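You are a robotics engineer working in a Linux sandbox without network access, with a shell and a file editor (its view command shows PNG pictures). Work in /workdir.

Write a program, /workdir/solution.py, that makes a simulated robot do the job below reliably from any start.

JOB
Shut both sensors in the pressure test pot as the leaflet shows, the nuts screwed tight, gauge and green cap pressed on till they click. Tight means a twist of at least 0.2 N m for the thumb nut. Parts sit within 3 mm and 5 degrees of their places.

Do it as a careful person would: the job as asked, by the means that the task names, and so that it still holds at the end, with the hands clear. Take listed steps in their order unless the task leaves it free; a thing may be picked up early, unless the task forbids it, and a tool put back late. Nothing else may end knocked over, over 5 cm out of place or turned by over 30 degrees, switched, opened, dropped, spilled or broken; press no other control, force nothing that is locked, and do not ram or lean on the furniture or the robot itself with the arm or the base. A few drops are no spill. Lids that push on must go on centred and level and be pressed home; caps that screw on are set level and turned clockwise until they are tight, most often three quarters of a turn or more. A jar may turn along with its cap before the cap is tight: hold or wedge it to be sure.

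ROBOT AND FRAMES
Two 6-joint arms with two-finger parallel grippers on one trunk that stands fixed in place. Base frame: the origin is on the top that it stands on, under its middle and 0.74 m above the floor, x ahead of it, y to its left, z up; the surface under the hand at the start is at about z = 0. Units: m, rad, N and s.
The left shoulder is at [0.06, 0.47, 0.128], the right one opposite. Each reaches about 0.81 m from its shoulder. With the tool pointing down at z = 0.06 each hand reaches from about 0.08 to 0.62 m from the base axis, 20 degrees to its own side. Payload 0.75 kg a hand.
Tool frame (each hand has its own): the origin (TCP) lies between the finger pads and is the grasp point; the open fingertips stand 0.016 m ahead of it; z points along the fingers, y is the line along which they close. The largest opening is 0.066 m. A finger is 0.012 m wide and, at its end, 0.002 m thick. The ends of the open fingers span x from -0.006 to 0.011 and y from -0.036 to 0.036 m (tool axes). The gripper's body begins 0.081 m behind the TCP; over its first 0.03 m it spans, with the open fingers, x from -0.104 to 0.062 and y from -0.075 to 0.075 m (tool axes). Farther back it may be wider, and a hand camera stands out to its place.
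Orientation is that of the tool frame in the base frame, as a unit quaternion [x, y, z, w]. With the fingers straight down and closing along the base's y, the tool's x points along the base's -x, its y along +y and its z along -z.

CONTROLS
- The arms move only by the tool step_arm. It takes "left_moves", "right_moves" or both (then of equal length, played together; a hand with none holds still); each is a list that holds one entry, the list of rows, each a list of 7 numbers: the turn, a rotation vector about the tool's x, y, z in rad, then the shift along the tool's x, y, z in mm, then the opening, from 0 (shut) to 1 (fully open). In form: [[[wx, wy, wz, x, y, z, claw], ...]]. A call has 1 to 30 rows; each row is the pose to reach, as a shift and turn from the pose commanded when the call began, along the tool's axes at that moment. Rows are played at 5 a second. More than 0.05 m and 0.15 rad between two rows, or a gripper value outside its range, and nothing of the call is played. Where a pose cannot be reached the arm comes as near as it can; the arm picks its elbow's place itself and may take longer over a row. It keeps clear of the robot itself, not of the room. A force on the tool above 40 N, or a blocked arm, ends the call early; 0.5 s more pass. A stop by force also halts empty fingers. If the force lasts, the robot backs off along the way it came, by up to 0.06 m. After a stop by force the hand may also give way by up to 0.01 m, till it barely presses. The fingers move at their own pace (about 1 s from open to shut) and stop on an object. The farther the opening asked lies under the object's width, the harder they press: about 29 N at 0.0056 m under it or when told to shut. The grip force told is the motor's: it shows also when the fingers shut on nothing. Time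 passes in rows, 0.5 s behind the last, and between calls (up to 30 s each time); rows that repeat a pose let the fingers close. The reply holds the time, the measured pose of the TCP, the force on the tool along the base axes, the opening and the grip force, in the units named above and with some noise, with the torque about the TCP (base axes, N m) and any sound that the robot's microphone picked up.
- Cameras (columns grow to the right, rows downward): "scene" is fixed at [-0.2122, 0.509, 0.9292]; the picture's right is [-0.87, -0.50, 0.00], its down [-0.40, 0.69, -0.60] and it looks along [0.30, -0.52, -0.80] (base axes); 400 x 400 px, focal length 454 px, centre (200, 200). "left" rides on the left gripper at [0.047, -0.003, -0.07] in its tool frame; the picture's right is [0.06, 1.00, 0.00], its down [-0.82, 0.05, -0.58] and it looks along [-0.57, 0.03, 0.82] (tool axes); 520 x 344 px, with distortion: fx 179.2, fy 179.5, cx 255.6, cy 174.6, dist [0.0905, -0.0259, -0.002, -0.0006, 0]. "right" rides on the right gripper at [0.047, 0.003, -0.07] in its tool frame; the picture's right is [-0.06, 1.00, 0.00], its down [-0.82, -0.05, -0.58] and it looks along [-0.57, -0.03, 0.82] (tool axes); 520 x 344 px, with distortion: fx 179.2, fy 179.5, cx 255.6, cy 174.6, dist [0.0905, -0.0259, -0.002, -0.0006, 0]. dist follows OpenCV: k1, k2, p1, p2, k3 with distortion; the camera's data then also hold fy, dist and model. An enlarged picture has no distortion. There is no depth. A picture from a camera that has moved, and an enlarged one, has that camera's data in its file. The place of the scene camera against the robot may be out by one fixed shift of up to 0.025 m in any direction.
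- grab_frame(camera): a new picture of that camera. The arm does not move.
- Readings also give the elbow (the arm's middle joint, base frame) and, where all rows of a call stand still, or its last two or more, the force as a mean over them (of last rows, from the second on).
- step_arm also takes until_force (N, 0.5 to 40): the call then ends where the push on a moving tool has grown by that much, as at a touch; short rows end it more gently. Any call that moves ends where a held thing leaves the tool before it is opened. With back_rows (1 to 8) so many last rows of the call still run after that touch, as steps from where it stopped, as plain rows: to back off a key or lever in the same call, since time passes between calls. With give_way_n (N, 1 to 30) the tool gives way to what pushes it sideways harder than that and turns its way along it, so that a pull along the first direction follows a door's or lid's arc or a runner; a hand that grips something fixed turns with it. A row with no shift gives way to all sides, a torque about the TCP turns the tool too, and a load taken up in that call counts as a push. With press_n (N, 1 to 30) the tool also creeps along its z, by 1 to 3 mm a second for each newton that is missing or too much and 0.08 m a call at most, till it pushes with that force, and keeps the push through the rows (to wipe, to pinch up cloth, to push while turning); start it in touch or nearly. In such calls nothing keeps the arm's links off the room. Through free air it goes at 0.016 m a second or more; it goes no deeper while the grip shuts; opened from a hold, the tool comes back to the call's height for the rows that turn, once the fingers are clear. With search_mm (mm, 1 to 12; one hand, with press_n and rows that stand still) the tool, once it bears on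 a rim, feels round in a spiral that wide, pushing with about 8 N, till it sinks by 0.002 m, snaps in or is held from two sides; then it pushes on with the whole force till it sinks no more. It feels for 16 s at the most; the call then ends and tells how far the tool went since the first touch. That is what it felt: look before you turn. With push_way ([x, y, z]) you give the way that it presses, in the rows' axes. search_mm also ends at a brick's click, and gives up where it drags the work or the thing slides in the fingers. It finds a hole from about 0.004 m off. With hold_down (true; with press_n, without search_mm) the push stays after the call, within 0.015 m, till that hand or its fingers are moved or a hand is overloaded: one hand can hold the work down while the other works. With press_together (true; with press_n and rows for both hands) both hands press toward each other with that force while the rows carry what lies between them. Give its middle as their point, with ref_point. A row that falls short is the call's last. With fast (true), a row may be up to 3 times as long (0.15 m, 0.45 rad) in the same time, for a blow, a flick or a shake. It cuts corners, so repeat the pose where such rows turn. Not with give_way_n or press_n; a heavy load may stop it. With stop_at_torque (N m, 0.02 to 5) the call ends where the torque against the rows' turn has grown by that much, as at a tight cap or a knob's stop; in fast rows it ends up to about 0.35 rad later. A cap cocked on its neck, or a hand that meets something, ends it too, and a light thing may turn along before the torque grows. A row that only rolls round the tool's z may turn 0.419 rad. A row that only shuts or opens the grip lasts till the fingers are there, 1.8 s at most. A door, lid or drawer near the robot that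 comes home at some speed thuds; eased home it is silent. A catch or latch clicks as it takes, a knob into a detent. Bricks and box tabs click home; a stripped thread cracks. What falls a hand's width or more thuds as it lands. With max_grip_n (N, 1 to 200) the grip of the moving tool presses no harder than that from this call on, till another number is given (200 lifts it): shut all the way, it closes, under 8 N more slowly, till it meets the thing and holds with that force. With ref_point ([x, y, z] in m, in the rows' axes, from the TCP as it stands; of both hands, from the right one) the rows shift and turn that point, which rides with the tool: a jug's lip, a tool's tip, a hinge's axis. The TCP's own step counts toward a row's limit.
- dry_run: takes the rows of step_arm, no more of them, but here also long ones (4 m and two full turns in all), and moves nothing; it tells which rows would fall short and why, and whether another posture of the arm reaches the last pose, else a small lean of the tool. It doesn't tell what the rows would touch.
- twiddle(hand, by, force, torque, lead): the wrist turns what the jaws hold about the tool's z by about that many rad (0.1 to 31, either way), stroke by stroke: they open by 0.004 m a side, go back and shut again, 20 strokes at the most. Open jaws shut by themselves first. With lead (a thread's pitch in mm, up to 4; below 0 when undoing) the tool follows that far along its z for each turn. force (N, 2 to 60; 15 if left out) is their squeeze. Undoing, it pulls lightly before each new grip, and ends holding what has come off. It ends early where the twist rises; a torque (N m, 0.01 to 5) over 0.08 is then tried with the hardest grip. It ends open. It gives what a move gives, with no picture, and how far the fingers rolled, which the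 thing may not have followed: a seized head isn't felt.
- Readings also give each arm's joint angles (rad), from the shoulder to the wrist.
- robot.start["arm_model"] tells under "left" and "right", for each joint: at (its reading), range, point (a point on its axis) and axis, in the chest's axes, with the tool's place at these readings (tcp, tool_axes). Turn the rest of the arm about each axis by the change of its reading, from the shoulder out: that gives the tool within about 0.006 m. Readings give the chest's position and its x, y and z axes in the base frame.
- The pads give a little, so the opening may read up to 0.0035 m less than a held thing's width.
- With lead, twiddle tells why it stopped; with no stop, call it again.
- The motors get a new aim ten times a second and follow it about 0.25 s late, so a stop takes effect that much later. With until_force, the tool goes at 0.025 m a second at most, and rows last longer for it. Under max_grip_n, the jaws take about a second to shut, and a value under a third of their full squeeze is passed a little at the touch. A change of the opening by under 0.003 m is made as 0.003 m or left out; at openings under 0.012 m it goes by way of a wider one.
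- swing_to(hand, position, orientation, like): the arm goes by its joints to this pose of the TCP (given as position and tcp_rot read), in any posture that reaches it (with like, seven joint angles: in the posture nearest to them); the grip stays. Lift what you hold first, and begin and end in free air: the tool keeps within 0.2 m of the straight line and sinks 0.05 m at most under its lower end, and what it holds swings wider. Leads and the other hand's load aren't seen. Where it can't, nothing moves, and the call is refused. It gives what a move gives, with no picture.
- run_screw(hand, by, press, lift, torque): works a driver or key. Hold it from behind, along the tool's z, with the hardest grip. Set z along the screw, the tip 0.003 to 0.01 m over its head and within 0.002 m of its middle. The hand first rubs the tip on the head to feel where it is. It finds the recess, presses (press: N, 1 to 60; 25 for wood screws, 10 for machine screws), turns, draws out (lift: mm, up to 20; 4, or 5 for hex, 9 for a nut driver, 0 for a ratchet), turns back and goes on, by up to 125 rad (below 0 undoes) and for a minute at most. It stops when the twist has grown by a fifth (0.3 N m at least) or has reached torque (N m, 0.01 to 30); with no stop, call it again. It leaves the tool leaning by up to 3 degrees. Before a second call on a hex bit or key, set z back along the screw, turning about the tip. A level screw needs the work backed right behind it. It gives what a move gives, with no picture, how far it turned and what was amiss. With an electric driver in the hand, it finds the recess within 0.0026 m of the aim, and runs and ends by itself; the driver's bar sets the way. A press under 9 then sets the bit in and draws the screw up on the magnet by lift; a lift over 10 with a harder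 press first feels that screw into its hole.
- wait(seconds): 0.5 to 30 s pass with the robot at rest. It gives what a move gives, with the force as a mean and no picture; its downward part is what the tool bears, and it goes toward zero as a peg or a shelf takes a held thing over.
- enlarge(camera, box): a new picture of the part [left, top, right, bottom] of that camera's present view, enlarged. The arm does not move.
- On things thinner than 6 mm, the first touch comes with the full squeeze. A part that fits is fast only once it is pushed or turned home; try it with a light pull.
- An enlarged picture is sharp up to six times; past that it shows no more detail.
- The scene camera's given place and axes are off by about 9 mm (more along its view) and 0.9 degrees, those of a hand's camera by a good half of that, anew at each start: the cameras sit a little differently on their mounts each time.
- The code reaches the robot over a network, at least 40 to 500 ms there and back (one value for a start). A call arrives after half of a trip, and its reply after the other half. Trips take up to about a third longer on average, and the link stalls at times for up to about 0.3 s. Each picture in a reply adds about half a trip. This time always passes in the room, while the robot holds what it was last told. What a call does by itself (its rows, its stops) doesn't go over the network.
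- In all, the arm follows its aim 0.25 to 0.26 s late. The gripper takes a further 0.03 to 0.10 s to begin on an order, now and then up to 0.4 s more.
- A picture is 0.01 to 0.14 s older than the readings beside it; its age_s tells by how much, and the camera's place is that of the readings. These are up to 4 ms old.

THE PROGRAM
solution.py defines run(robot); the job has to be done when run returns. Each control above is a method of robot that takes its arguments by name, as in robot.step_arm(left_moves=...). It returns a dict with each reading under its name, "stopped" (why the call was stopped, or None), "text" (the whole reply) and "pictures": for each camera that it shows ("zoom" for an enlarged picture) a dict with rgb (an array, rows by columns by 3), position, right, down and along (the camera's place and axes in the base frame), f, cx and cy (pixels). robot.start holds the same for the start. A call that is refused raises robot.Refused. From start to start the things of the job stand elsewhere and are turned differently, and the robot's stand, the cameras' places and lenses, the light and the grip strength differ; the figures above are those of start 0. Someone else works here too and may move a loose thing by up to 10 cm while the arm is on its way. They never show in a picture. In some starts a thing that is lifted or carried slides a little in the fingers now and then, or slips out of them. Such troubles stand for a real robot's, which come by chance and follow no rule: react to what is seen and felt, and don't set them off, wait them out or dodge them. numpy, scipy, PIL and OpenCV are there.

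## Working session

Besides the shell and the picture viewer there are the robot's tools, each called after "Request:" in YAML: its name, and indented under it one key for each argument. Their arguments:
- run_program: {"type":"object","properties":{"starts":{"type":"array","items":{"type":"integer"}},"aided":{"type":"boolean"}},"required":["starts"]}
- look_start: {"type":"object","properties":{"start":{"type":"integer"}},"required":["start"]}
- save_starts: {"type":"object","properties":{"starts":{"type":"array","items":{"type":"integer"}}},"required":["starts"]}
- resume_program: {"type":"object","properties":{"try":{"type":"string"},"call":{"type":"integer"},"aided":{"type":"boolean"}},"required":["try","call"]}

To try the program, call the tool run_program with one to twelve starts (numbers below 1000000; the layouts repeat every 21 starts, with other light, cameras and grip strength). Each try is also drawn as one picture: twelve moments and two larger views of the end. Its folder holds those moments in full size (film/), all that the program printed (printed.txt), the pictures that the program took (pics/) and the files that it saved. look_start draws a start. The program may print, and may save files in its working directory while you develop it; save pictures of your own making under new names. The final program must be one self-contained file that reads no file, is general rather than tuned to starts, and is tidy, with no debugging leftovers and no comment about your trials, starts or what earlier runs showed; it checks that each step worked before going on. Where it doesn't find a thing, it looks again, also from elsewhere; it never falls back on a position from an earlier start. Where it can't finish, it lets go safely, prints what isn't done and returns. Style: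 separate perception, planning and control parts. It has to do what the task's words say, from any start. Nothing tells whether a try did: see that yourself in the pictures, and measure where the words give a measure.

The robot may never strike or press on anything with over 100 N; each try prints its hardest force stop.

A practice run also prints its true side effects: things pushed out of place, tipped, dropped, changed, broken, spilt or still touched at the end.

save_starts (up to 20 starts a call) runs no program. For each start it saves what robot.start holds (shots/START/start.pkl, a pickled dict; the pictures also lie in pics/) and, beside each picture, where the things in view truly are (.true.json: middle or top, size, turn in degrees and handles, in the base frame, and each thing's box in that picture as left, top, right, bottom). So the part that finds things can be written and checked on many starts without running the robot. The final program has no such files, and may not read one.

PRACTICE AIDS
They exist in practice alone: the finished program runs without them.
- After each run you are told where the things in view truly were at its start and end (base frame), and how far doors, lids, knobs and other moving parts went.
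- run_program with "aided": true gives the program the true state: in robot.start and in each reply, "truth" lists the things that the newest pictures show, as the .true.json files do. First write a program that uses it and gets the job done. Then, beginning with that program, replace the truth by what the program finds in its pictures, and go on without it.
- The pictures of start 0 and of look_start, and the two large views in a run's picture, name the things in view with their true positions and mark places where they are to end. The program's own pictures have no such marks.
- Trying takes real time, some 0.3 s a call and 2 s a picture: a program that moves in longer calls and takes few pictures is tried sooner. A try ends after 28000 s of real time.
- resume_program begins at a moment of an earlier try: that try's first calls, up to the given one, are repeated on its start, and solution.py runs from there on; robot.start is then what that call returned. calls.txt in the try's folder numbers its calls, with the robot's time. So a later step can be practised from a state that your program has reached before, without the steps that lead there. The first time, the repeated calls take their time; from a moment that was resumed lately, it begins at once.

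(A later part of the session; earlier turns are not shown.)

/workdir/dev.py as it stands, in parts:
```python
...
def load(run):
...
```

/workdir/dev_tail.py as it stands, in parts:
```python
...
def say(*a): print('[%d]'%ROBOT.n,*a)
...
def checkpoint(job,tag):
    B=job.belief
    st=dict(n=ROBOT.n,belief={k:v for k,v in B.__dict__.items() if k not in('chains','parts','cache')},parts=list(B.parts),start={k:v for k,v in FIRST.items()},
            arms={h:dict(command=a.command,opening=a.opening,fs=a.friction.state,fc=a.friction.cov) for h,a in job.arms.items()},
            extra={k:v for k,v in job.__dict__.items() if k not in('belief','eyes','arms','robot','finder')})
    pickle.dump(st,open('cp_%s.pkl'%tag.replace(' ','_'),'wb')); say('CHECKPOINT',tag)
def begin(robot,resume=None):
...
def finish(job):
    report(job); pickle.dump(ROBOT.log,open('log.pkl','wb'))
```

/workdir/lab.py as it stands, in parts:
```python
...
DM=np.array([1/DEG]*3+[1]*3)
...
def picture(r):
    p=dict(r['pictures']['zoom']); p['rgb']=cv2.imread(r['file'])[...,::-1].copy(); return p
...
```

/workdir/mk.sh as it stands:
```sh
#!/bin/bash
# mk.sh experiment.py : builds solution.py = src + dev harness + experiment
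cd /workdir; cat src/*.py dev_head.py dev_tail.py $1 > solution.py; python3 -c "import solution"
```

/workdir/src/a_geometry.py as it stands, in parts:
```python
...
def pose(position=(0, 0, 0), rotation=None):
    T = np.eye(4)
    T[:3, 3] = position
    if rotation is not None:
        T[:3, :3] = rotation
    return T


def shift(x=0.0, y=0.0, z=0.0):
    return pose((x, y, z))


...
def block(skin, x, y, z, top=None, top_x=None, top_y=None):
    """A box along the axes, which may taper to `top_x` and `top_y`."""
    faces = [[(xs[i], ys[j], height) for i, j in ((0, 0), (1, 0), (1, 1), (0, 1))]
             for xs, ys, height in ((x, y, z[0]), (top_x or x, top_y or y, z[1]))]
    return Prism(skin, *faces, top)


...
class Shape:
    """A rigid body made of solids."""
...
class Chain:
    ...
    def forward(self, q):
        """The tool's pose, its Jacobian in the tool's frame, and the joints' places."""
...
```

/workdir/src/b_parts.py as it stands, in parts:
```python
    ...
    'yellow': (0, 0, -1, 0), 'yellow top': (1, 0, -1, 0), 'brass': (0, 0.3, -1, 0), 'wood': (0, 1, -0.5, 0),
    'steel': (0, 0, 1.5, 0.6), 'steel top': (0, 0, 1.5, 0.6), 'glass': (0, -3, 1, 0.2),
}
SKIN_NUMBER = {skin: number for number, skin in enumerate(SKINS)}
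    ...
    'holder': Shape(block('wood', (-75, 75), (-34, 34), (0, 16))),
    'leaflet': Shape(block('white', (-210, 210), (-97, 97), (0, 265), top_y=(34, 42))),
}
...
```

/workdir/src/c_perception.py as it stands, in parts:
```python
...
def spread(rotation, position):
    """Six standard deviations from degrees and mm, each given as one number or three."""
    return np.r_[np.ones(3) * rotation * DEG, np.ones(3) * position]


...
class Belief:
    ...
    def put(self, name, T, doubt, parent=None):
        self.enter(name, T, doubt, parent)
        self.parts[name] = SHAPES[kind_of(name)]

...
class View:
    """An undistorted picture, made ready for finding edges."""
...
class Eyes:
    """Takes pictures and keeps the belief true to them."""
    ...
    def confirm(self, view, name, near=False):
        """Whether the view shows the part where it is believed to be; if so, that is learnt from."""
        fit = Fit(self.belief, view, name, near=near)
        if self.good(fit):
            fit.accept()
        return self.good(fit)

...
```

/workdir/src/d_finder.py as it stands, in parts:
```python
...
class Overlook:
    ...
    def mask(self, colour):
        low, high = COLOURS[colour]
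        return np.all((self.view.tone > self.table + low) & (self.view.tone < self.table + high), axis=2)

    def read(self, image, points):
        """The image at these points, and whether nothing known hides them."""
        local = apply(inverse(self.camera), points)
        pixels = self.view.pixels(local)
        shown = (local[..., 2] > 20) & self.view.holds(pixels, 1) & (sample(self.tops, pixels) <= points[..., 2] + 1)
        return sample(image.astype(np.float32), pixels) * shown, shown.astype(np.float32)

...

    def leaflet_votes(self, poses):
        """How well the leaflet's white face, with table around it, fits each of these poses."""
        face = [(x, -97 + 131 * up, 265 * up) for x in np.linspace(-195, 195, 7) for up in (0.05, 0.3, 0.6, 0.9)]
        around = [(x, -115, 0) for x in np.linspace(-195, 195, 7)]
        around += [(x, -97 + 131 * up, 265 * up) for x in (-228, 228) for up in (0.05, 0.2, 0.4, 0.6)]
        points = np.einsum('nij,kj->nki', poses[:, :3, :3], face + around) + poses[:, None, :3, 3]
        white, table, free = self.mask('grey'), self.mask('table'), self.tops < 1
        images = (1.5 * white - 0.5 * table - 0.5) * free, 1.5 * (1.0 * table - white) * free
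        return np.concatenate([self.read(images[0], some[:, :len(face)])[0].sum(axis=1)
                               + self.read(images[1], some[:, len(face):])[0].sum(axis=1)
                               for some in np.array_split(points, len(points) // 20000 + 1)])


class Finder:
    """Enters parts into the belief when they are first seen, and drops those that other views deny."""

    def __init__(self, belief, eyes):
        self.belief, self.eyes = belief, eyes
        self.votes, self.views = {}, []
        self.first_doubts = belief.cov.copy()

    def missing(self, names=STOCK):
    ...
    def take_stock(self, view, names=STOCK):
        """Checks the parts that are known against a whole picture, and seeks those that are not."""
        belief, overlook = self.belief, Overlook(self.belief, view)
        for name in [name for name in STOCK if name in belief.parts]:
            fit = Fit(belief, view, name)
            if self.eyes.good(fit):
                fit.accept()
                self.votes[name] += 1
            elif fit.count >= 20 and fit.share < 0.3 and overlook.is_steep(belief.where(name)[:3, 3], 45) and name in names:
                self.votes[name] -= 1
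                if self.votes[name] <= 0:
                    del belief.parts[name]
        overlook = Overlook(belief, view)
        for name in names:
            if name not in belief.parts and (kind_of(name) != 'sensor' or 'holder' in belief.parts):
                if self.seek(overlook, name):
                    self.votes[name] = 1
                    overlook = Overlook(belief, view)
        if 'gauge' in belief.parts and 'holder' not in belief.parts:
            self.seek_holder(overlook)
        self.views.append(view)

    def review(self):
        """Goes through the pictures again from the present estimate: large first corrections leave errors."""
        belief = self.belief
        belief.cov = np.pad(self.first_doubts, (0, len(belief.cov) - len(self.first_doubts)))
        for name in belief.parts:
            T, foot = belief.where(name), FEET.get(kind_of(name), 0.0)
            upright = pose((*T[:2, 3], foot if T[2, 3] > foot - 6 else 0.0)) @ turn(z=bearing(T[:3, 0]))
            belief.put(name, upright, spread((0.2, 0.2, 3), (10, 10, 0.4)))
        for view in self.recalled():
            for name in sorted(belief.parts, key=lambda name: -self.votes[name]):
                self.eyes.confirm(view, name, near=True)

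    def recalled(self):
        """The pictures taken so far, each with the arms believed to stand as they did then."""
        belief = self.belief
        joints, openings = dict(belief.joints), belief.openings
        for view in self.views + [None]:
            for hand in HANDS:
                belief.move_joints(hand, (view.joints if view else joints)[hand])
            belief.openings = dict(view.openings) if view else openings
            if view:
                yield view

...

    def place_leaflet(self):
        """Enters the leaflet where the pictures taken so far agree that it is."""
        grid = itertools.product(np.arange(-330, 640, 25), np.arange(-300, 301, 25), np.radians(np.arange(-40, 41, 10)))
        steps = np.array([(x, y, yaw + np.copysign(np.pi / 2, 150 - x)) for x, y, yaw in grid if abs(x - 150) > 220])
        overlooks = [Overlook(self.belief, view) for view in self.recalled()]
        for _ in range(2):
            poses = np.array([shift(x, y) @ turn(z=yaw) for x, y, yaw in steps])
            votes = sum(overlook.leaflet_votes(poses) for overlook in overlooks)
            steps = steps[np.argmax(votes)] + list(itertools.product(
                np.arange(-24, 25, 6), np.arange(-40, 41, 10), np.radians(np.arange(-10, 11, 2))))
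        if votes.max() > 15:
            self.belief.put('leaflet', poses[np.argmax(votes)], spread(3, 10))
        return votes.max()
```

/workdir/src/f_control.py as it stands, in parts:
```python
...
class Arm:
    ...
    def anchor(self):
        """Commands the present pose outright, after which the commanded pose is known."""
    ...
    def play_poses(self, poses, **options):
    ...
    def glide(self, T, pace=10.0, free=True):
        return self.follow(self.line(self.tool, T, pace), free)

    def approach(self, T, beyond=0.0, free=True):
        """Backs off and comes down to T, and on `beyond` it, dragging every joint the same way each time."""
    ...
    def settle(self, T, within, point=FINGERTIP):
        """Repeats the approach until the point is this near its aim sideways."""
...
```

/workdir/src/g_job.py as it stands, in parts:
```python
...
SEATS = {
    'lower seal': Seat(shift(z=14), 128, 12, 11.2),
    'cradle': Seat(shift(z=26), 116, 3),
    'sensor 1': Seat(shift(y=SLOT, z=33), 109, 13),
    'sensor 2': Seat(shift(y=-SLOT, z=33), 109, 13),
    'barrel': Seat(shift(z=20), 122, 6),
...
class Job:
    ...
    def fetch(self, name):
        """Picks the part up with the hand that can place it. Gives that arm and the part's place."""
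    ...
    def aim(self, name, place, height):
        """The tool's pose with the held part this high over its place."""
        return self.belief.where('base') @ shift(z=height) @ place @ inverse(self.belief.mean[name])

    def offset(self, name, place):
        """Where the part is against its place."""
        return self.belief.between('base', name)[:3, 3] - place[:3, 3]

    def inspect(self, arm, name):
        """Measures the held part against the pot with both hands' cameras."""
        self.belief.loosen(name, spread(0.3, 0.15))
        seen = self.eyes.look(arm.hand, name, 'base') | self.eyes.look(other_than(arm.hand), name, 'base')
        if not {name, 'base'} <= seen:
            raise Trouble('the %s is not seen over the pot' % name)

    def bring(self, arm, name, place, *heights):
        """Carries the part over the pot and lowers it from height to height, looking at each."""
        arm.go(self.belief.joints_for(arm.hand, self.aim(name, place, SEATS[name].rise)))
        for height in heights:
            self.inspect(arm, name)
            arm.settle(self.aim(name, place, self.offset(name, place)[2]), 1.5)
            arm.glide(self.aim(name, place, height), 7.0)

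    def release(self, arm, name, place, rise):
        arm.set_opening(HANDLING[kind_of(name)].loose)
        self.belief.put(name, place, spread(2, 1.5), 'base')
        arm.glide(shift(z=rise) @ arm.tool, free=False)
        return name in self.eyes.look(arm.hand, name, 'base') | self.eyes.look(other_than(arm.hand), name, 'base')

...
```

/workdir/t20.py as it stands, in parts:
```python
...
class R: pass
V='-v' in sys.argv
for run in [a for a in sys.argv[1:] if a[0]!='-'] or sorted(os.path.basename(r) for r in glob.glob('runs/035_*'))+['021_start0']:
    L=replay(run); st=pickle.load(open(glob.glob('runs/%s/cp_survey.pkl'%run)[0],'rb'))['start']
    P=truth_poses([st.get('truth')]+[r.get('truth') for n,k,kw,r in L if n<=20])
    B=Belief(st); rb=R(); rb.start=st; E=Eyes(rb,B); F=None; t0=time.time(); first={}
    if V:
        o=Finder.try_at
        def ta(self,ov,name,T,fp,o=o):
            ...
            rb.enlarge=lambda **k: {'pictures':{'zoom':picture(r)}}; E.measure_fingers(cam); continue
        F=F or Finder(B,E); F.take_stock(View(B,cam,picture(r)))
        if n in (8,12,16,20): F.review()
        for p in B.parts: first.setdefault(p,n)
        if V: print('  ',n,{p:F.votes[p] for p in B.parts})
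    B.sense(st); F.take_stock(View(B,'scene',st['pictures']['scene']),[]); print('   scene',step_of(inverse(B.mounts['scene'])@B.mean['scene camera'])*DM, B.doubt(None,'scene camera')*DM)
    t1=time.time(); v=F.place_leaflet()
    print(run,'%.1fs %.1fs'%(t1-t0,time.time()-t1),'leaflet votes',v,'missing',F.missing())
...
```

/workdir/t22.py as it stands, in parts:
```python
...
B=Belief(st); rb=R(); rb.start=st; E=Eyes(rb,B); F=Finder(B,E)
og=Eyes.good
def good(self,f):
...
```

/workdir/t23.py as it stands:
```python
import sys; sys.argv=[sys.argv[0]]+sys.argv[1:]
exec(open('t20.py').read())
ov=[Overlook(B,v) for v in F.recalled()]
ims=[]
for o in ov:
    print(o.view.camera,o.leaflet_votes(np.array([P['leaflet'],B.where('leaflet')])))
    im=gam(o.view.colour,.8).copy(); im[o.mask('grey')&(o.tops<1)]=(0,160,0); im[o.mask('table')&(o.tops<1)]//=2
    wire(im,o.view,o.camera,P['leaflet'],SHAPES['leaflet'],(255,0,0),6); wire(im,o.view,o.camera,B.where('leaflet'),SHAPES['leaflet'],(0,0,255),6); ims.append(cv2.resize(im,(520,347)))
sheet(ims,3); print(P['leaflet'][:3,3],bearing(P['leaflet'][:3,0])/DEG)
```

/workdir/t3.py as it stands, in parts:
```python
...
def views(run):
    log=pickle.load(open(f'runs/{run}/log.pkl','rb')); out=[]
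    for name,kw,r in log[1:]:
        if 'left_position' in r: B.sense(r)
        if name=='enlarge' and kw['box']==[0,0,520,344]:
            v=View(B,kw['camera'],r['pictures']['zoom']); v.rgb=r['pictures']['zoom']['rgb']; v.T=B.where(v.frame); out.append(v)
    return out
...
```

View /workdir/v/a.png

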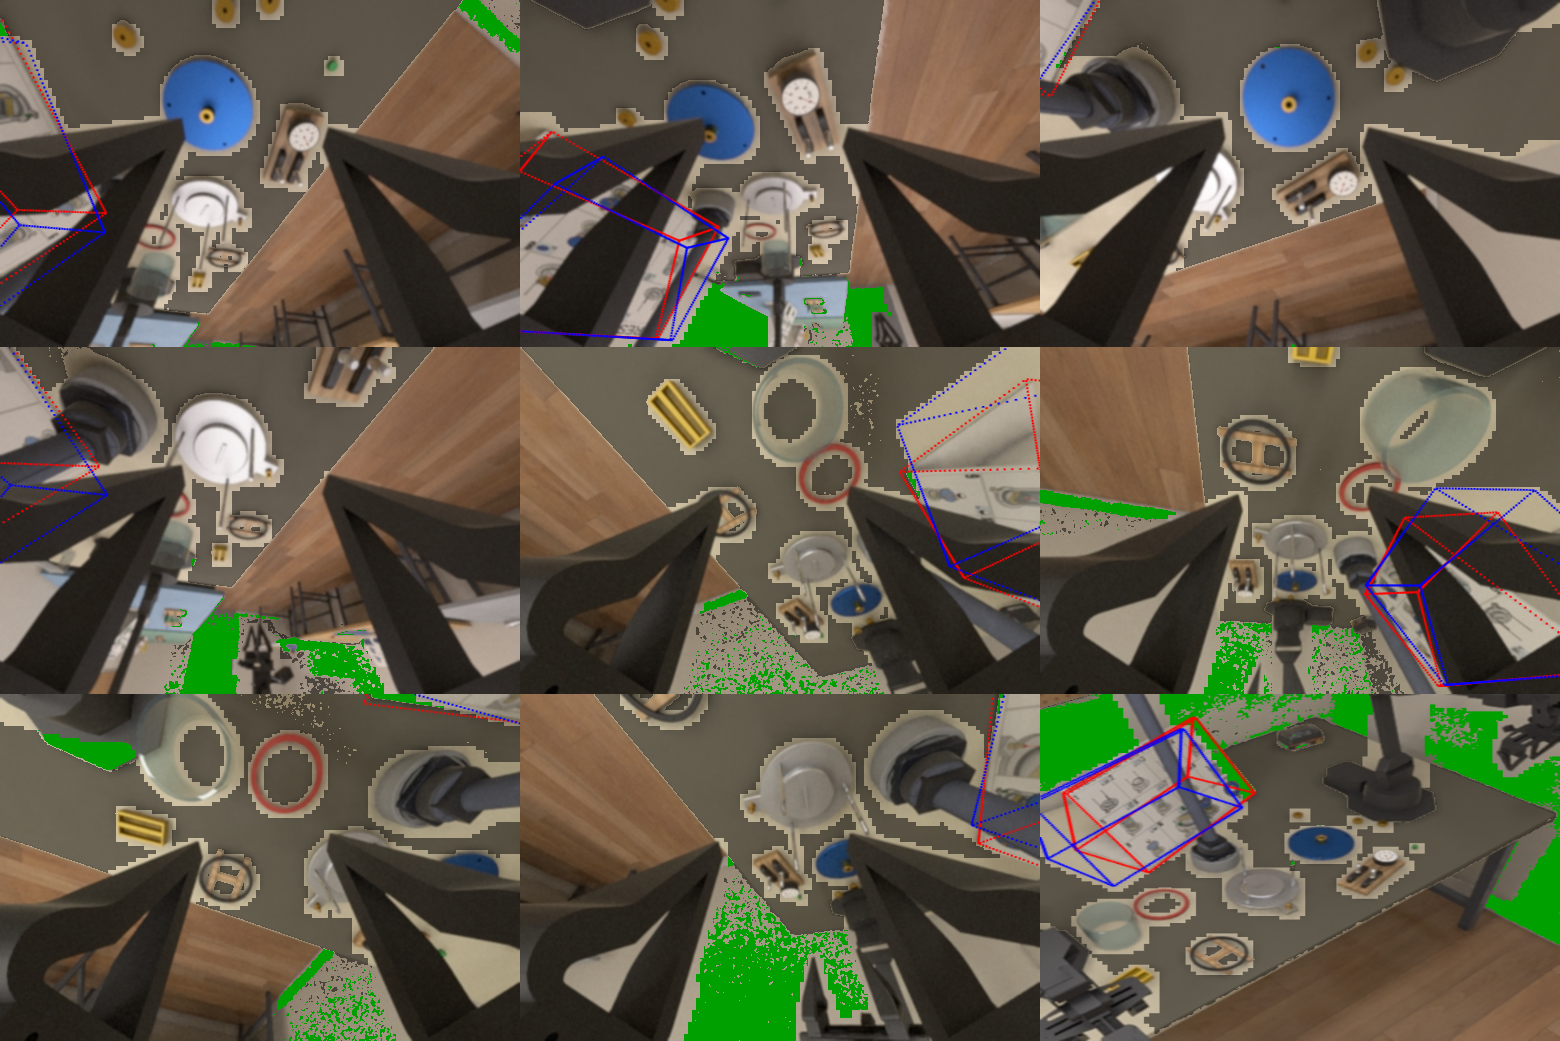

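```bash
cd /workdir; sed -i "s/^ov=/B.parts.pop('leaflet'); ov=/" t23.py; python3 t23.py 035_start12 | tail -10
```

```text
left [4. 5.]
left [2. 5.]
left [3.5 2.5]
left [2.5 2.5]
right [3.  9.5]
right [1.  5.5]
right [8. 7.]
right [5.  3.5]
scene [30.78 27.5 ]
[-219.   42.    0.] 108.0
```

View /workdir/v/a.png

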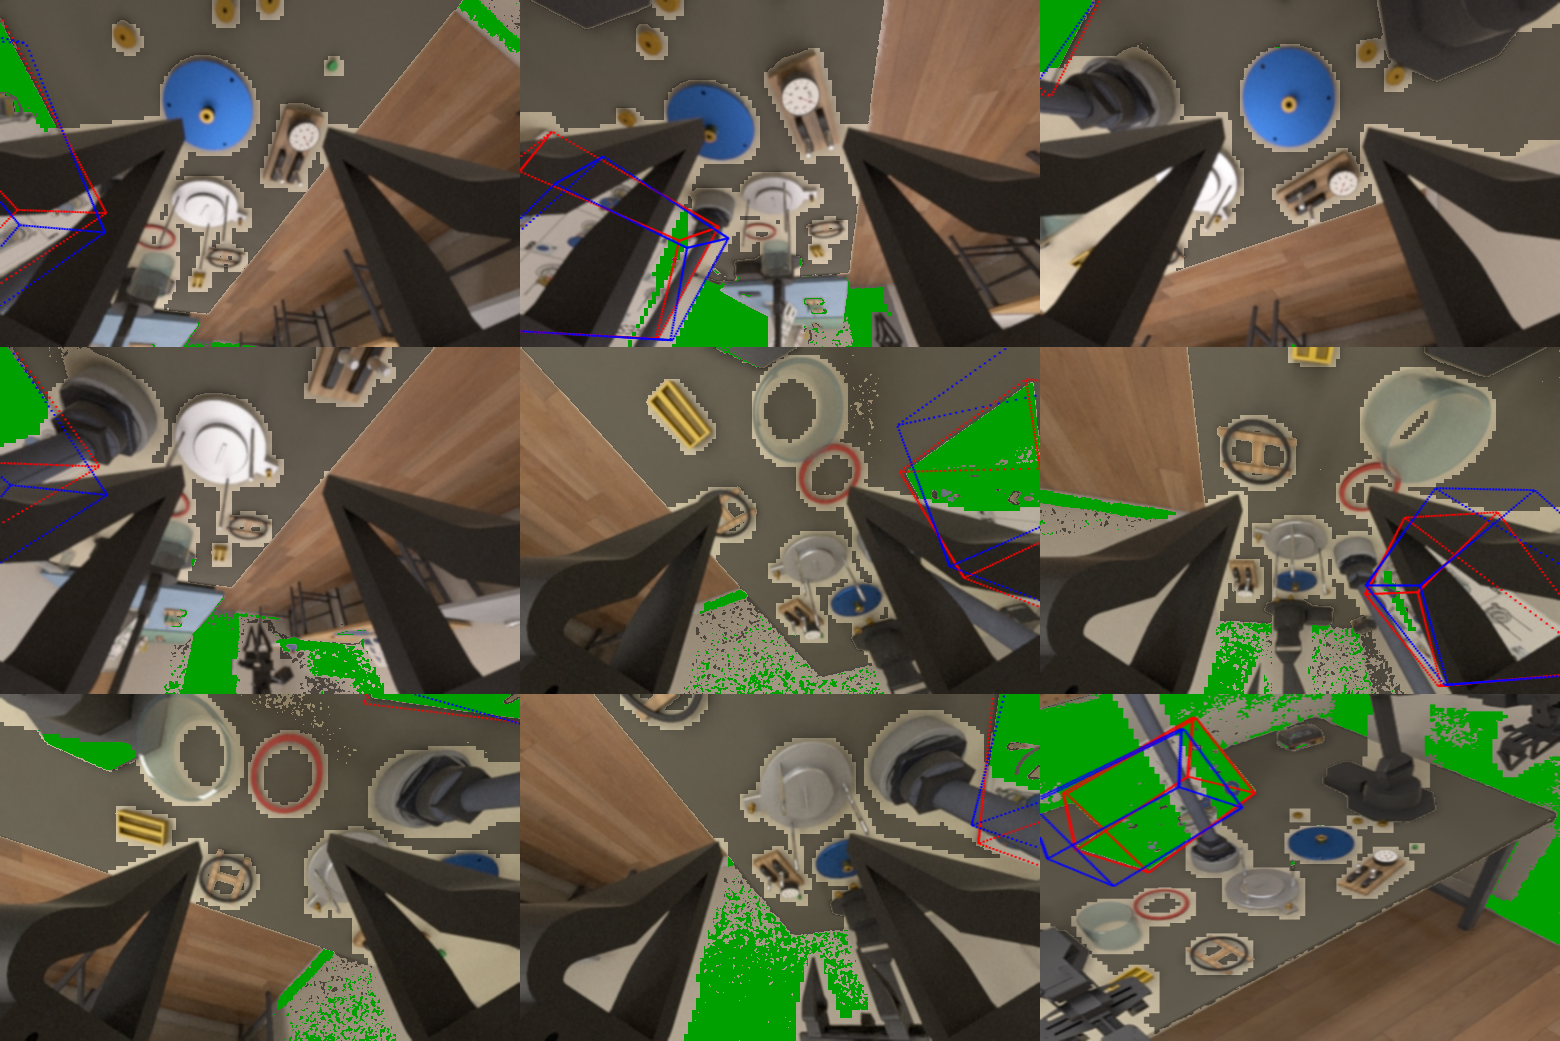

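```bash
cd /workdir; python3 - <<'E'
p='src/d_finder.py'; s=open(p).read()
old=s[s.index("    def leaflet_votes"):s.index("class Finder:")]
new='''    def leaflet_votes(self, poses):
        """How much of the white leaflet, and how little table, shows on its wedge at each of these poses."""
        section = [(-92, 3), (-65, 60), (-30, 130), (25, 235), (0, 3), (88, 3)]
        spots = [(x, y, z) for x in (-205, -190, -120, -40, 40, 120, 190, 205) for y, z in section]
        points = np.einsum('nij,kj->nki', poses[:, :3, :3], spots) + poses[:, None, :3, 3]
        image = (1.5 * self.mask('grey') - 1.5 * self.mask('table') - 0.5) * (self.tops < 1)
        return np.concatenate([self.read(image, some)[0].sum(axis=1)
                               for some in np.array_split(points, len(points) // 20000 + 1)])


'''
s=s.replace(old,new)
open(p,'w').write(s)
E
python3 t20.py | grep -v scene | sed 's/.*leaflet@/   leaflet@/'
```

```text
035_start1 5.9s 0.7s leaflet votes 124.26758 missing []
   leaflet@None/None:56/-1d
035_start12 8.4s 0.7s leaflet votes 62.853027 missing []
   leaflet@None/None:49/8d
035_start15 6.0s 0.7s leaflet votes 167.90381 missing []
   leaflet@None/None:28/3d
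035_start3 6.0s 0.7s leaflet votes 173.76514 missing []
   leaflet@None/None:10/1d
035_start7 6.1s 0.6s leaflet votes 156.39844 missing ['barrel']
   leaflet@None/None:24/-5d
035_start8 8.3s 0.7s leaflet votes 51.8125 missing ['nut 3']
   leaflet@None/None:79/-16d
021_start0 6.5s 0.8s leaflet votes 191.35156 missing []
   leaflet@None/None:21/2d
```

```bash
cd /workdir; python3 - <<'E'
p='src/d_finder.py'; s=open(p).read()
old=s[s.index("    def leaflet_votes"):s.index("class Finder:")]
new='''    def leaflet_votes(self, poses):
        """How well the leaflet's white face, with table around it, fits each of these poses."""
        face = [(x, -97 + 131 * up, 265 * up) for x in np.linspace(-195, 195, 7) for up in (0.05, 0.3, 0.6, 0.9)]
        around = [(x, -115, 0) for x in np.linspace(-195, 195, 7)]
        around += [(x, -97 + 131 * up, 265 * up) for x in (-228, 228) for up in (0.05, 0.2, 0.4, 0.6)]
        points = np.einsum('nij,kj->nki', poses[:, :3, :3], face + around) + poses[:, None, :3, 3]
        white, table, free = self.mask('grey'), self.mask('table'), self.tops < 1
        images = (1.5 * white - 1.5 * table - 0.5) * free, (1.2 * table - 0.8 * white) * free
        return np.concatenate([self.read(images[0], some[:, :len(face)])[0].sum(axis=1)
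                               + self.read(images[1], some[:, len(face):])[0].sum(axis=1)
                               for some in np.array_split(points, len(points) // 20000 + 1)])


'''
s=s.replace(old,new)
s=s.replace('''            self.belief.put('leaflet', poses[np.argmax(votes)], spread(3, 10))
''','''            self.belief.put('leaflet', poses[np.argmax(votes)], spread((0.3, 0.3, 3), (25, 8, 1)))
            self.eyes.confirm(self.views[-1], 'leaflet')
''')
open(p,'w').write(s)
p='src/b_parts.py'; s=open(p).read()
s=s.replace("'glass': (0, -3, 1, 0.2),","'glass': (0, -3, 1, 0.2),\n    'paper': (0, 0, 1.5, 0.2),")
s=s.replace("Shape(block('white', (-210","Shape(block('paper', (-210")
open(p,'w').write(s)
E
cat >> t23.py <<'E'
E
python3 - <<'E'
s=open('/workdir/t20.py').read()
if 'og=Eyes.good' not in s: s=s.replace("V='-v' in sys.argv","""V='-v' in sys.argv
og=Eyes.good
def good(self,f):
    ok=og(self,f)
    if f.name=='leaflet': print('      ',f.name,f.count,'%.2f %.1f'%(f.share,f.surprise),ok,f.step*DM)
    return ok
Eyes.good=good""")
open('/workdir/t20.py','w').write(s)
E
python3 t20.py | grep -v scene | sed 's/.*leaflet@/   leaflet@/'
```

```text
       leaflet 80 0.70 10.2 True [ -0.67  -0.16  -2.1  -16.57   8.6    2.29]
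       leaflet 80 0.70 10.2 True [ -0.66  -0.15  -2.11 -16.56   8.53   2.26]
035_start1 5.8s 0.8s leaflet votes 158.21123 missing []
   leaflet@None/None:17/-1dz1.4
       leaflet 84 0.44 6.4 True [-0.5   0.07  0.04 23.22 12.51  0.88]
       leaflet 84 0.44 6.4 True [-0.5   0.07  0.05 23.21 12.45  0.87]
035_start12 7.6s 0.8s leaflet votes 65.83164 missing []
   leaflet@None/None:14/-2d
       leaflet 91 0.70 5.0 True [-0.06 -0.02 -2.48 -4.27  7.73  2.21]
       leaflet 91 0.70 5.0 True [-0.06 -0.02 -2.48 -4.26  7.71  2.21]
035_start15 5.8s 0.8s leaflet votes 186.30977 missing []
   leaflet@None/None:12/1dz1.5
       leaflet 77 0.66 1.7 True [-0.08 -0.17  2.84 11.41  3.76 -0.24]
       leaflet 77 0.66 1.7 True [-0.08 -0.17  2.83 11.42  3.76 -0.25]
035_start3 5.7s 0.8s leaflet votes 182.75517 missing []
   leaflet@None/None:7/-0d
       leaflet 61 0.80 0.8 True [-0.03  0.15 -1.   -1.75  3.47 -0.91]
       leaflet 61 0.80 0.8 True [-0.03  0.15 -0.99 -1.75  3.47 -0.91]
035_start7 6.3s 0.9s leaflet votes 158.19179 missing ['barrel']
   leaflet@None/None:9/0d
       leaflet 80 0.54 1.4 True [-0.02  0.11 -0.78 -7.75  7.78 -0.6 ]
       leaflet 80 0.54 1.4 True [-0.02  0.1  -0.78 -7.76  7.78 -0.6 ]
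035_start8 8.0s 0.8s leaflet votes 72.71387 missing ['nut 3']
   leaflet@None/None:9/-1d
       leaflet 71 0.65 7.3 True [-0.66 -0.3  -1.66  2.3   6.77  1.04]
       leaflet 71 0.65 7.3 True [-0.65 -0.29 -1.68  2.31  6.7   1.02]
021_start0 5.9s 0.8s leaflet votes 193.54083 missing []
   leaflet@None/None:10/0d
```

```bash
cd /workdir; python3 - <<'E'
p='src/d_finder.py'; s=open(p).read()
s=s.replace("self.votes, self.views = {}, []","self.votes = {}")
s=s.replace("        self.views.append(view)\n","")
s=s.replace("def review(self):","def review(self, views):").replace("def recalled(self):","def recalled(self, views):").replace("self.recalled()","self.recalled(views)")
s=s.replace("for view in self.views + [None]:","for view in views + [None]:").replace('"""The pictures taken so far, each','"""These pictures, each')
s=s.replace("def place_leaflet(self):","def place_leaflet(self, views):").replace("where the pictures taken so far agree that it is.","where these pictures agree that it is; the last one shows it best.").replace("self.views[-1]","views[-1]")
s=s.replace("        return votes.max()\n","")
open(p,'w').write(s)
s=open('t20.py').read()
s=s.replace("F=None;","F=None; VS=[];").replace("F.take_stock(View(B,cam,picture(r)))","VS.append(View(B,cam,picture(r))); F.take_stock(VS[-1])").replace("F.review()","F.review(VS)")
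s=s.replace("F.take_stock(View(B,'scene',st['pictures']['scene']),[])","VS.append(View(B,'scene',st['pictures']['scene'])); F.take_stock(VS[-1],[])").replace("F.place_leaflet()","F.place_leaflet(VS)")
open('t20.py','w').write(s)
E
cat > x.py <<'E'
def run(robot):
    job=begin(robot,'/workdir/runs/031_start0/cp_lid.pkl'); B=job.belief
    try:
        for name in ('gauge','cap'):
            seat=SEATS[name]
            arm,place=job.fetch(name)
            job.bring(arm,name,place,seat.rim+7)
            bias=np.zeros(3)
            for peck in range(10):
                if peck%2==0:
                    if peck: arm.glide(shift(z=6)@arm.tool,free=False)
                    job.inspect(arm,name); arm.settle(job.aim(name,place,seat.rim+3),1.0)
                arm.approach(job.aim(name,pose(bias)@place,seat.rim+0.5),4.0,free=False)
                off=job.offset(name,place); say('peck',off,arm.reply[arm.hand+'_contact_force'])
                if off[2]<seat.rim-2: break
                bias-=0.3*off*(1,1,0)
            job.inspect(arm,name); checkpoint(job,name+' in')
            for k in range(12):
                arm.play_poses([shift(z=-1.25)@arm.command,shift(z=-2.5)@arm.command])
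                r=arm.reply
                say('push',2.5*(k+1),job.offset(name,place),r[arm.hand+'_contact_force'],{k:v for k,v in r.items() if 'sound' in k or 'hear' in k},r['text'][-200:].replace('\n',' | ') if k==0 or 'click' in r['text'] else '')
                if 'click' in r['text'] or r['stopped']: break
            job.inspect(arm,name)
            arm.command=arm.chain.forward(arm.joints)[0]; arm.anchor()
            job.release(arm,name,place,40)
    except Exception: traceback.print_exc(file=__import__('sys').stdout)
    finish(job)
E
ls runs/031_start0/*.pkl; ./mk.sh x.py
```

```text
runs/031_start0/cp_barrel.pkl
runs/031_start0/cp_lid.pkl
runs/031_start0/cp_nut_over.pkl
runs/031_start0/cp_peck0.pkl
runs/031_start0/cp_peck1.pkl
runs/031_start0/cp_peck2.pkl
runs/031_start0/cp_peck3.pkl
runs/031_start0/cp_upper_seal.pkl
runs/031_start0/log.pkl
```

Request:
resume_program:
  try: "031_start0"
  call: 139
  aided: true

```text
start 0: the program ran to its end; ended at 405 s after 85 calls; force stops 0; side effects: none; picture: runs/036_start0/film.png
truly, at the start (base frame, m): test pot base middle [0.195, -0.022, 0.065], turned -90.0 degrees; lower seal middle [0.031, 0.144, 0.012], turned -80.0 degrees; sensor cradle middle [-0.01, 0.258, 0.01], turned -88.0 degrees; finished sensor middle [0.041, -0.19, 0.038], turned -68.0 degrees; finished sensor middle [0.072, -0.177, 0.038], turned -68.0 degrees; clear barrel middle [0.189, 0.306, 0.045], turned -89.0 degrees; upper seal middle [0.254, 0.171, 0.004], turned -85.0 degrees; pot lid middle [0.273, -0.213, 0.018], turned -80.0 degrees; thumb nut middle [0.216, -0.366, 0.008], turned -96.0 degrees; thumb nut middle [0.164, -0.373, 0.008], turned -81.0 degrees; thumb nut middle [0.292,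 -0.349, 0.008], turned -85.0 degrees; pressure gauge middle [0.085, -0.254, 0.027], turned -68.0 degrees; safety goggles middle [0.6, 0.54, 0.037], turned -76.0 degrees; sensor holder middle [0.068, -0.212, 0.008], turned -68.0 degrees; leaflet middle [0.499, -0.048, 0.133], turned -98.0 degrees
truly, at the end (base frame, m): test pot base middle [0.195, -0.021, 0.065], turned -90.0 degrees; lower seal middle [0.21, -0.022, 0.017], turned -72.0 degrees; sensor cradle middle [-0.01, 0.258, 0.01], turned -88.0 degrees; finished sensor middle [0.041, -0.19, 0.038], turned -68.0 degrees; finished sensor middle [0.072, -0.177, 0.038], turned -68.0 degrees; clear barrel middle [0.211, -0.021, 0.065], turned -94.0 degrees; upper seal middle [0.21, -0.021, 0.109], turned -125.0 degrees; pot lid middle [0.211, -0.021, 0.126], turned -90.0 degrees; thumb nut middle [0.216, -0.366, 0.008], turned -96.0 degrees; thumb nut middle [0.164, -0.373, 0.008], turned -81.0 degrees; thumb nut middle [0.292, -0.349, 0.008], turned -85.0 degrees; pressure gauge middle [0.211, -0.021, 0.154], turned -75.0 degrees; inlet cap middle [0.119, -0.021, 0.031], turned 52.0 degrees; seal rest middle [0.032, 0.144, 0.005], turned -79.0 degrees; sensor holder middle [0.068, -0.212, 0.008], turned -68.0 degrees; leaflet middle [0.499, -0.048, 0.133], turned -98.0 degrees
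:16/0.06/0 !upper seal:16/0.38/1
[205] look left base:307/0.75/1 cap:18/1.00/1
[205] inspect cap [ -0.42 -90.87  31.08] tilt 0.64 change [-0.54  0.19  0.04  0.07 -0.26 -0.49] sd [1.07 1.44 6.71 0.21 0.17 0.17]
[205] CHECKPOINT cap in
[206] push 2.5 [-0.6   0.    7.45] [-1.3, 4.5, 1.5] {} ight_elbow: [0.0559, -0.3132, 0.3901] | right joints allow a turn about the tool's z of: [1.571, -1.745] | chest position: [0.0, 0.0, 0.128] | chest axes: [[1.0, 0.0, 0.0], [0.0, 1.0, 0.0], [0.0, 0.0, 1.0]]
[207] push 5.0 [-1.   -0.25  7.15] [-0.7, 3.2, 3.0] {} 
[208] push 7.5 [-1.15 -0.03  6.64] [-1.5, 1.1, 2.9] {} 
[209] push 10.0 [-1.31  0.13  5.74] [-0.7, 0.4, 4.5] {} 
[210] push 12.5 [-1.08  0.    4.59] [-1.5, 0.3, 4.0] {} 
[211] push 15.0 [-1.2   0.03  3.79] [-0.9, -2.7, 5.1] {} 
[212] push 17.5 [-0.95 -0.01  1.38] [-1.4, -3.8, 7.7] {} 
[213] push 20.0 [-1.04 -0.13  0.71] [-2.8, -5.1, 11.2] {'heard': 'snap'} 
[214] push 22.5 [-0.63 -0.13  0.1 ] [-3.3, -10.1, 15.0] {} 
[215] push 25.0 [-0.85  0.08 -0.09] [-4.7, -7.6, 20.4] {} 
[216] push 27.5 [-0.96  0.2  -0.35] [-4.2, -10.1, 22.3] {} 
[217] push 30.0 [-1.2   0.42 -1.04] [-3.8, -13.0, 25.1] {} 
[218] look right base:137/0.65/3 cap:17/0.76/1 !upper seal:26/0.35/1
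[219] look left base:302/0.70/1 cap:17/1.00/1
[219] inspect cap [ -0.11 -91.44  23.89] tilt 2.38 change [-2.16  2.44  0.   -1.3  -0.23  0.86] sd [1.45 1.97 8.37 0.27 0.23 0.18]
[220] release cap [-0.31  0.02  0.03] F [-0.9, -1.9, -1.2]
[223] look right base:238/0.61/3 cap:25/1.00/0 !upper seal:14/0.29/0
[224] look left base:303/0.69/1 cap:29/1.00/0
[224] released cap True [-0.24 -0.48 -0.   -0.16  0.19 -0.32] truth {'centre': [0.119, -0.021, 0.031], 'yaw': 52.0, 'tilt': 0, 'foot_top_z': [0.024, 0.038]}
  base [ 0.  -0.  -0.5]  lower seal [-0.2 -0.5 -1.1]  cradle [-0.7  0.8  0.7]  sensor 1 [-0.8 -1.4  0.2]  sensor 2 [-0.4 -1.8 -0.2]  barrel [ 0.2 -0.6 -0.7]  upper seal [ 0.  -2.1  1.2]  lid [-0.3 -0.6 -0.8]  nut 1 [-0.3 -1.3 -0. ]  nut 2 [ 0.1 -1.3  0. ]  nut 3 [-0.3 -1.5 -0.4]  gauge [ 0.  -1.1  0.2]  holder [-0.7 -0.6  0.2]  leaflet [-2.5  0.1  0. ]  cap [-0.3 -0.9 -0.4]
   left [ 0.73  0.97 -0.52 -2.34 -0.2   1.39 -0.   -0.07  0.36 -0.01 -0.69  0.  ] cam [ 0.2  -0.04  0.19 -6.   -1.51  1.58] fr [-0.29  3.39 -0.55 -1.4  -4.    1.92] [1.   1.   1.12 0.77 1.13 0.52]
   right [ 0.93  0.84 -0.17 -2.59 -0.45 -0.06  0.   -0.19  0.15 -0.25 -0.54 -0.  ] cam [ 0.1   0.   -0.48  3.69  1.1  -5.02] fr [-1.18  0.3  -0.39 -2.28 -0.52 -1.83] [0.85 1.26 1.11 0.85 0.78 1.08]
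```

```bash
cd /workdir; grep -v '\] look' runs/036_start0/printed.txt | cut -c1-220 | head -50; python3 - <<'E'
import pickle
L=pickle.load(open('/workdir/runs/036_start0/log.pkl','rb'))
for n,k,kw,r in L:
    if r.get('heard'): print(n,r['heard']); t=r['text']
print(t)
E
```

```text
[140] pick gauge right at [  87.39 -257.76   44.65] lean 0 q [ 1.42 -0.27  2.51  0.05  0.9   2.34]
[151] held: width 48.6 vs plan [ 0.24  0.13 -0.18 -0.13  0.08  0.63] sd [0.12 0.12 4.36 0.16 0.11 0.3 ]
[154] inspect gauge [ -0.72   0.45 164.54] tilt 0.45 change [ 0.    0.01  0.21 -0.26  0.92 -0.05] sd [0.15 0.15 4.36 0.2  0.15 0.15]
[158] inspect gauge [ -0.4    1.06 150.07] tilt 0.27 change [ 0.06 -0.16  0.17  0.18  1.1   0.  ] sd [0.15 0.15 4.37 0.2  0.14 0.15]
[160] peck [0.36 0.32 8.64] [2.0, 6.8, 2.9]
[162] inspect gauge [  0.17   0.9  139.45] tilt 0.17 change [ 0.1  -0.09  0.12 -0.03  0.61  0.01] sd [0.15 0.15 4.39 0.2  0.14 0.14]
[162] CHECKPOINT gauge in
[163] push 2.5 [0.13 0.29 8.3 ] [2.9, 6.8, 3.8] {}  | right_elbow: [0.1168, -0.313, 0.384] | right joints allow a turn about the tool's z of: [0.698, -5.236] | chest position: [0.0, 0.0, 0.128] | chest axes: [[1.0, 0.0, 
[164] push 5.0 [-0.17 -0.01  6.67] [2.8, 7.1, 4.4] {} 
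[165] push 7.5 [-0.35  0.18  3.98] [2.2, 6.6, 3.4] {} 
[166] push 10.0 [-0.35  0.28  2.77] [3.0, 8.1, 8.6] {} 
[167] push 12.5 [-0.69  0.11  2.67] [3.3, 8.1, 11.6] {} 
[168] push 15.0 [-0.87  0.05  2.58] [2.1, 8.2, 13.1] {} 
[169] push 17.5 [-0.95 -0.    2.41] [2.6, 9.3, 15.3] {} 
[170] push 20.0 [-1.17 -0.06  2.3 ] [2.7, 6.3, 15.6] {} 
[171] push 22.5 [-1.51 -0.06  2.15] [2.8, 5.8, 18.0] {} 
[172] push 25.0 [-1.67  0.02  1.96] [2.0, 5.3, 18.8] {} 
[173] push 27.5 [-1.76 -0.1   1.85] [2.6, 4.5, 19.8] {} 
[174] push 30.0 [-1.83 -0.06  1.62] [1.3, 3.4, 20.9] {} 
[176] inspect gauge [ -1.06   0.6  132.33] tilt 2.05 change [-0.02 -0.71  0.06  0.92  0.43 -0.07] sd [0.16 0.17 4.4  0.2  0.14 0.14]
[177] release gauge [-0.82 -0.04  1.2 ] F [-0.2, -1.2, -0.8]
[181] released gauge True [ 0.03 -0.74  0.    0.33  0.5   1.46] truth {'centre': [0.211, -0.021, 0.154], 'yaw': -75.0, 'tilt': 0, 'foot_top_z': [0.132, 0.175]}
[182] pick cap right at [  97.89 -333.84   21.04] lean 25 q [ 1.44 -0.11  2.55 -0.08  1.13  2.95]
[193] held: width 12.0 vs plan [-0.47 -0.68  0.12 -0.96  0.14  1.07] sd [0.48 0.77 4.44 0.47 0.19 0.41]
[196] inspect cap [  1.2  -91.37  50.2 ] tilt 0.18 change [ 0.12  0.14  0.16  1.15 -0.06  0.22] sd [0.53 0.76 4.45 0.2  0.17 0.19]
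[200] inspect cap [ -1.14 -91.24  42.48] tilt 3.67 change [ 3.22 -1.03  0.12 -0.    0.38 -0.76] sd [1.36 1.88 6.7  0.26 0.21 0.19]
[203] peck [-0.55 -0.01  7.48] [-0.8, 5.6, 0.2]
[205] inspect cap [ -0.42 -90.87  31.08] tilt 0.64 change [-0.54  0.19  0.04  0.07 -0.26 -0.49] sd [1.07 1.44 6.71 0.21 0.17 0.17]
[205] CHECKPOINT cap in
[206] push 2.5 [-0.6   0.    7.45] [-1.3, 4.5, 1.5] {} ight_elbow: [0.0559, -0.3132, 0.3901] | right joints allow a turn about the tool's z of: [1.571, -1.745] | chest position: [0.0, 0.0, 0.128] | chest axes: [[1.0, 0.0
[207] push 5.0 [-1.   -0.25  7.15] [-0.7, 3.2, 3.0] {} 
[208] push 7.5 [-1.15 -0.03  6.64] [-1.5, 1.1, 2.9] {} 
[209] push 10.0 [-1.31  0.13  5.74] [-0.7, 0.4, 4.5] {} 
[210] push 12.5 [-1.08  0.    4.59] [-1.5, 0.3, 4.0] {} 
[211] push 15.0 [-1.2   0.03  3.79] [-0.9, -2.7, 5.1] {} 
[212] push 17.5 [-0.95 -0.01  1.38] [-1.4, -3.8, 7.7] {} 
[213] push 20.0 [-1.04 -0.13  0.71] [-2.8, -5.1, 11.2] {'heard': 'snap'} 
[214] push 22.5 [-0.63 -0.13  0.1 ] [-3.3, -10.1, 15.0] {} 
[215] push 25.0 [-0.85  0.08 -0.09] [-4.7, -7.6, 20.4] {} 
[216] push 27.5 [-0.96  0.2  -0.35] [-4.2, -10.1, 22.3] {} 
[217] push 30.0 [-1.2   0.42 -1.04] [-3.8, -13.0, 25.1] {} 
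[219] inspect cap [ -0.11 -91.44  23.89] tilt 2.38 change [-2.16  2.44  0.   -1.3  -0.23  0.86] sd [1.45 1.97 8.37 0.27 0.23 0.18]
[220] release cap [-0.31  0.02  0.03] F [-0.9, -1.9, -1.2]
[224] released cap True [-0.24 -0.48 -0.   -0.16  0.19 -0.32] truth {'centre': [0.119, -0.021, 0.031], 'yaw': 52.0, 'tilt': 0, 'foot_top_z': [0.024, 0.038]}
  base [ 0.  -0.  -0.5]  lower seal [-0.2 -0.5 -1.1]  cradle [-0.7  0.8  0.7]  sensor 1 [-0.8 -1.4  0.2]  sensor 2 [-0.4 -1.8 -0.2]  barrel [ 0.2 -0.6 -0.7]  upper seal [ 0.  -2.1  1.2]  lid [-0.3 -0.6 -0.8]  nut 1 [-0.3
   left [ 0.73  0.97 -0.52 -2.34 -0.2   1.39 -0.   -0.07  0.36 -0.01 -0.69  0.  ] cam [ 0.2  -0.04  0.19 -6.   -1.51  1.58] fr [-0.29  3.39 -0.55 -1.4  -4.    1.92] [1.   1.   1.12 0.77 1.13 0.52]
   right [ 0.93  0.84 -0.17 -2.59 -0.45 -0.06  0.   -0.19  0.15 -0.25 -0.54 -0.  ] cam [ 0.1   0.   -0.48  3.69  1.1  -5.02] fr [-1.18  0.3  -0.39 -2.28 -0.52 -1.83] [0.85 1.26 1.11 0.85 0.78 1.08]
177 snap
213 snap
t: 392.5
left_position: [0.1682, 0.1471, 0.2173]
left_tcp_rot: [0.555, 0.759, -0.212, 0.266]
left_contact_force: [0.0, -0.1, -0.4]
left_ft_torque: [0.0, 0.01, 0.0]
left_gripper_width: 0.066
left_grasp_force: 0.1
left_joint angles: [1.215, -0.469, 0.0, 2.213, 0.087, 0.709, -0.094]
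left_elbow: [0.0309, 0.5469, 0.423]
right_position: [0.1177, -0.0256, 0.0459]
right_tcp_rot: [-0.233, 0.953, 0.037, 0.192]
right_contact_force: [-2.8, -5.1, 11.2]
right_ft_torque: [-0.37, -0.03, -0.09]
right_gripper_width: 0.012
right_grasp_force: 29.0
right_joint angles: [1.599, 0.349, 0.0, 1.782, -0.464, 0.908, 1.389]
right_elbow: [0.055, -0.3112, 0.3899]
right joints allow a turn about the tool's z of: [1.571, -0.349]
chest position: [0.0, 0.0, 0.128]
chest axes: [[1.0, 0.0, 0.0], [0.0, 1.0, 0.0], [0.0, 0.0, 1.0]]
heard: snap
```

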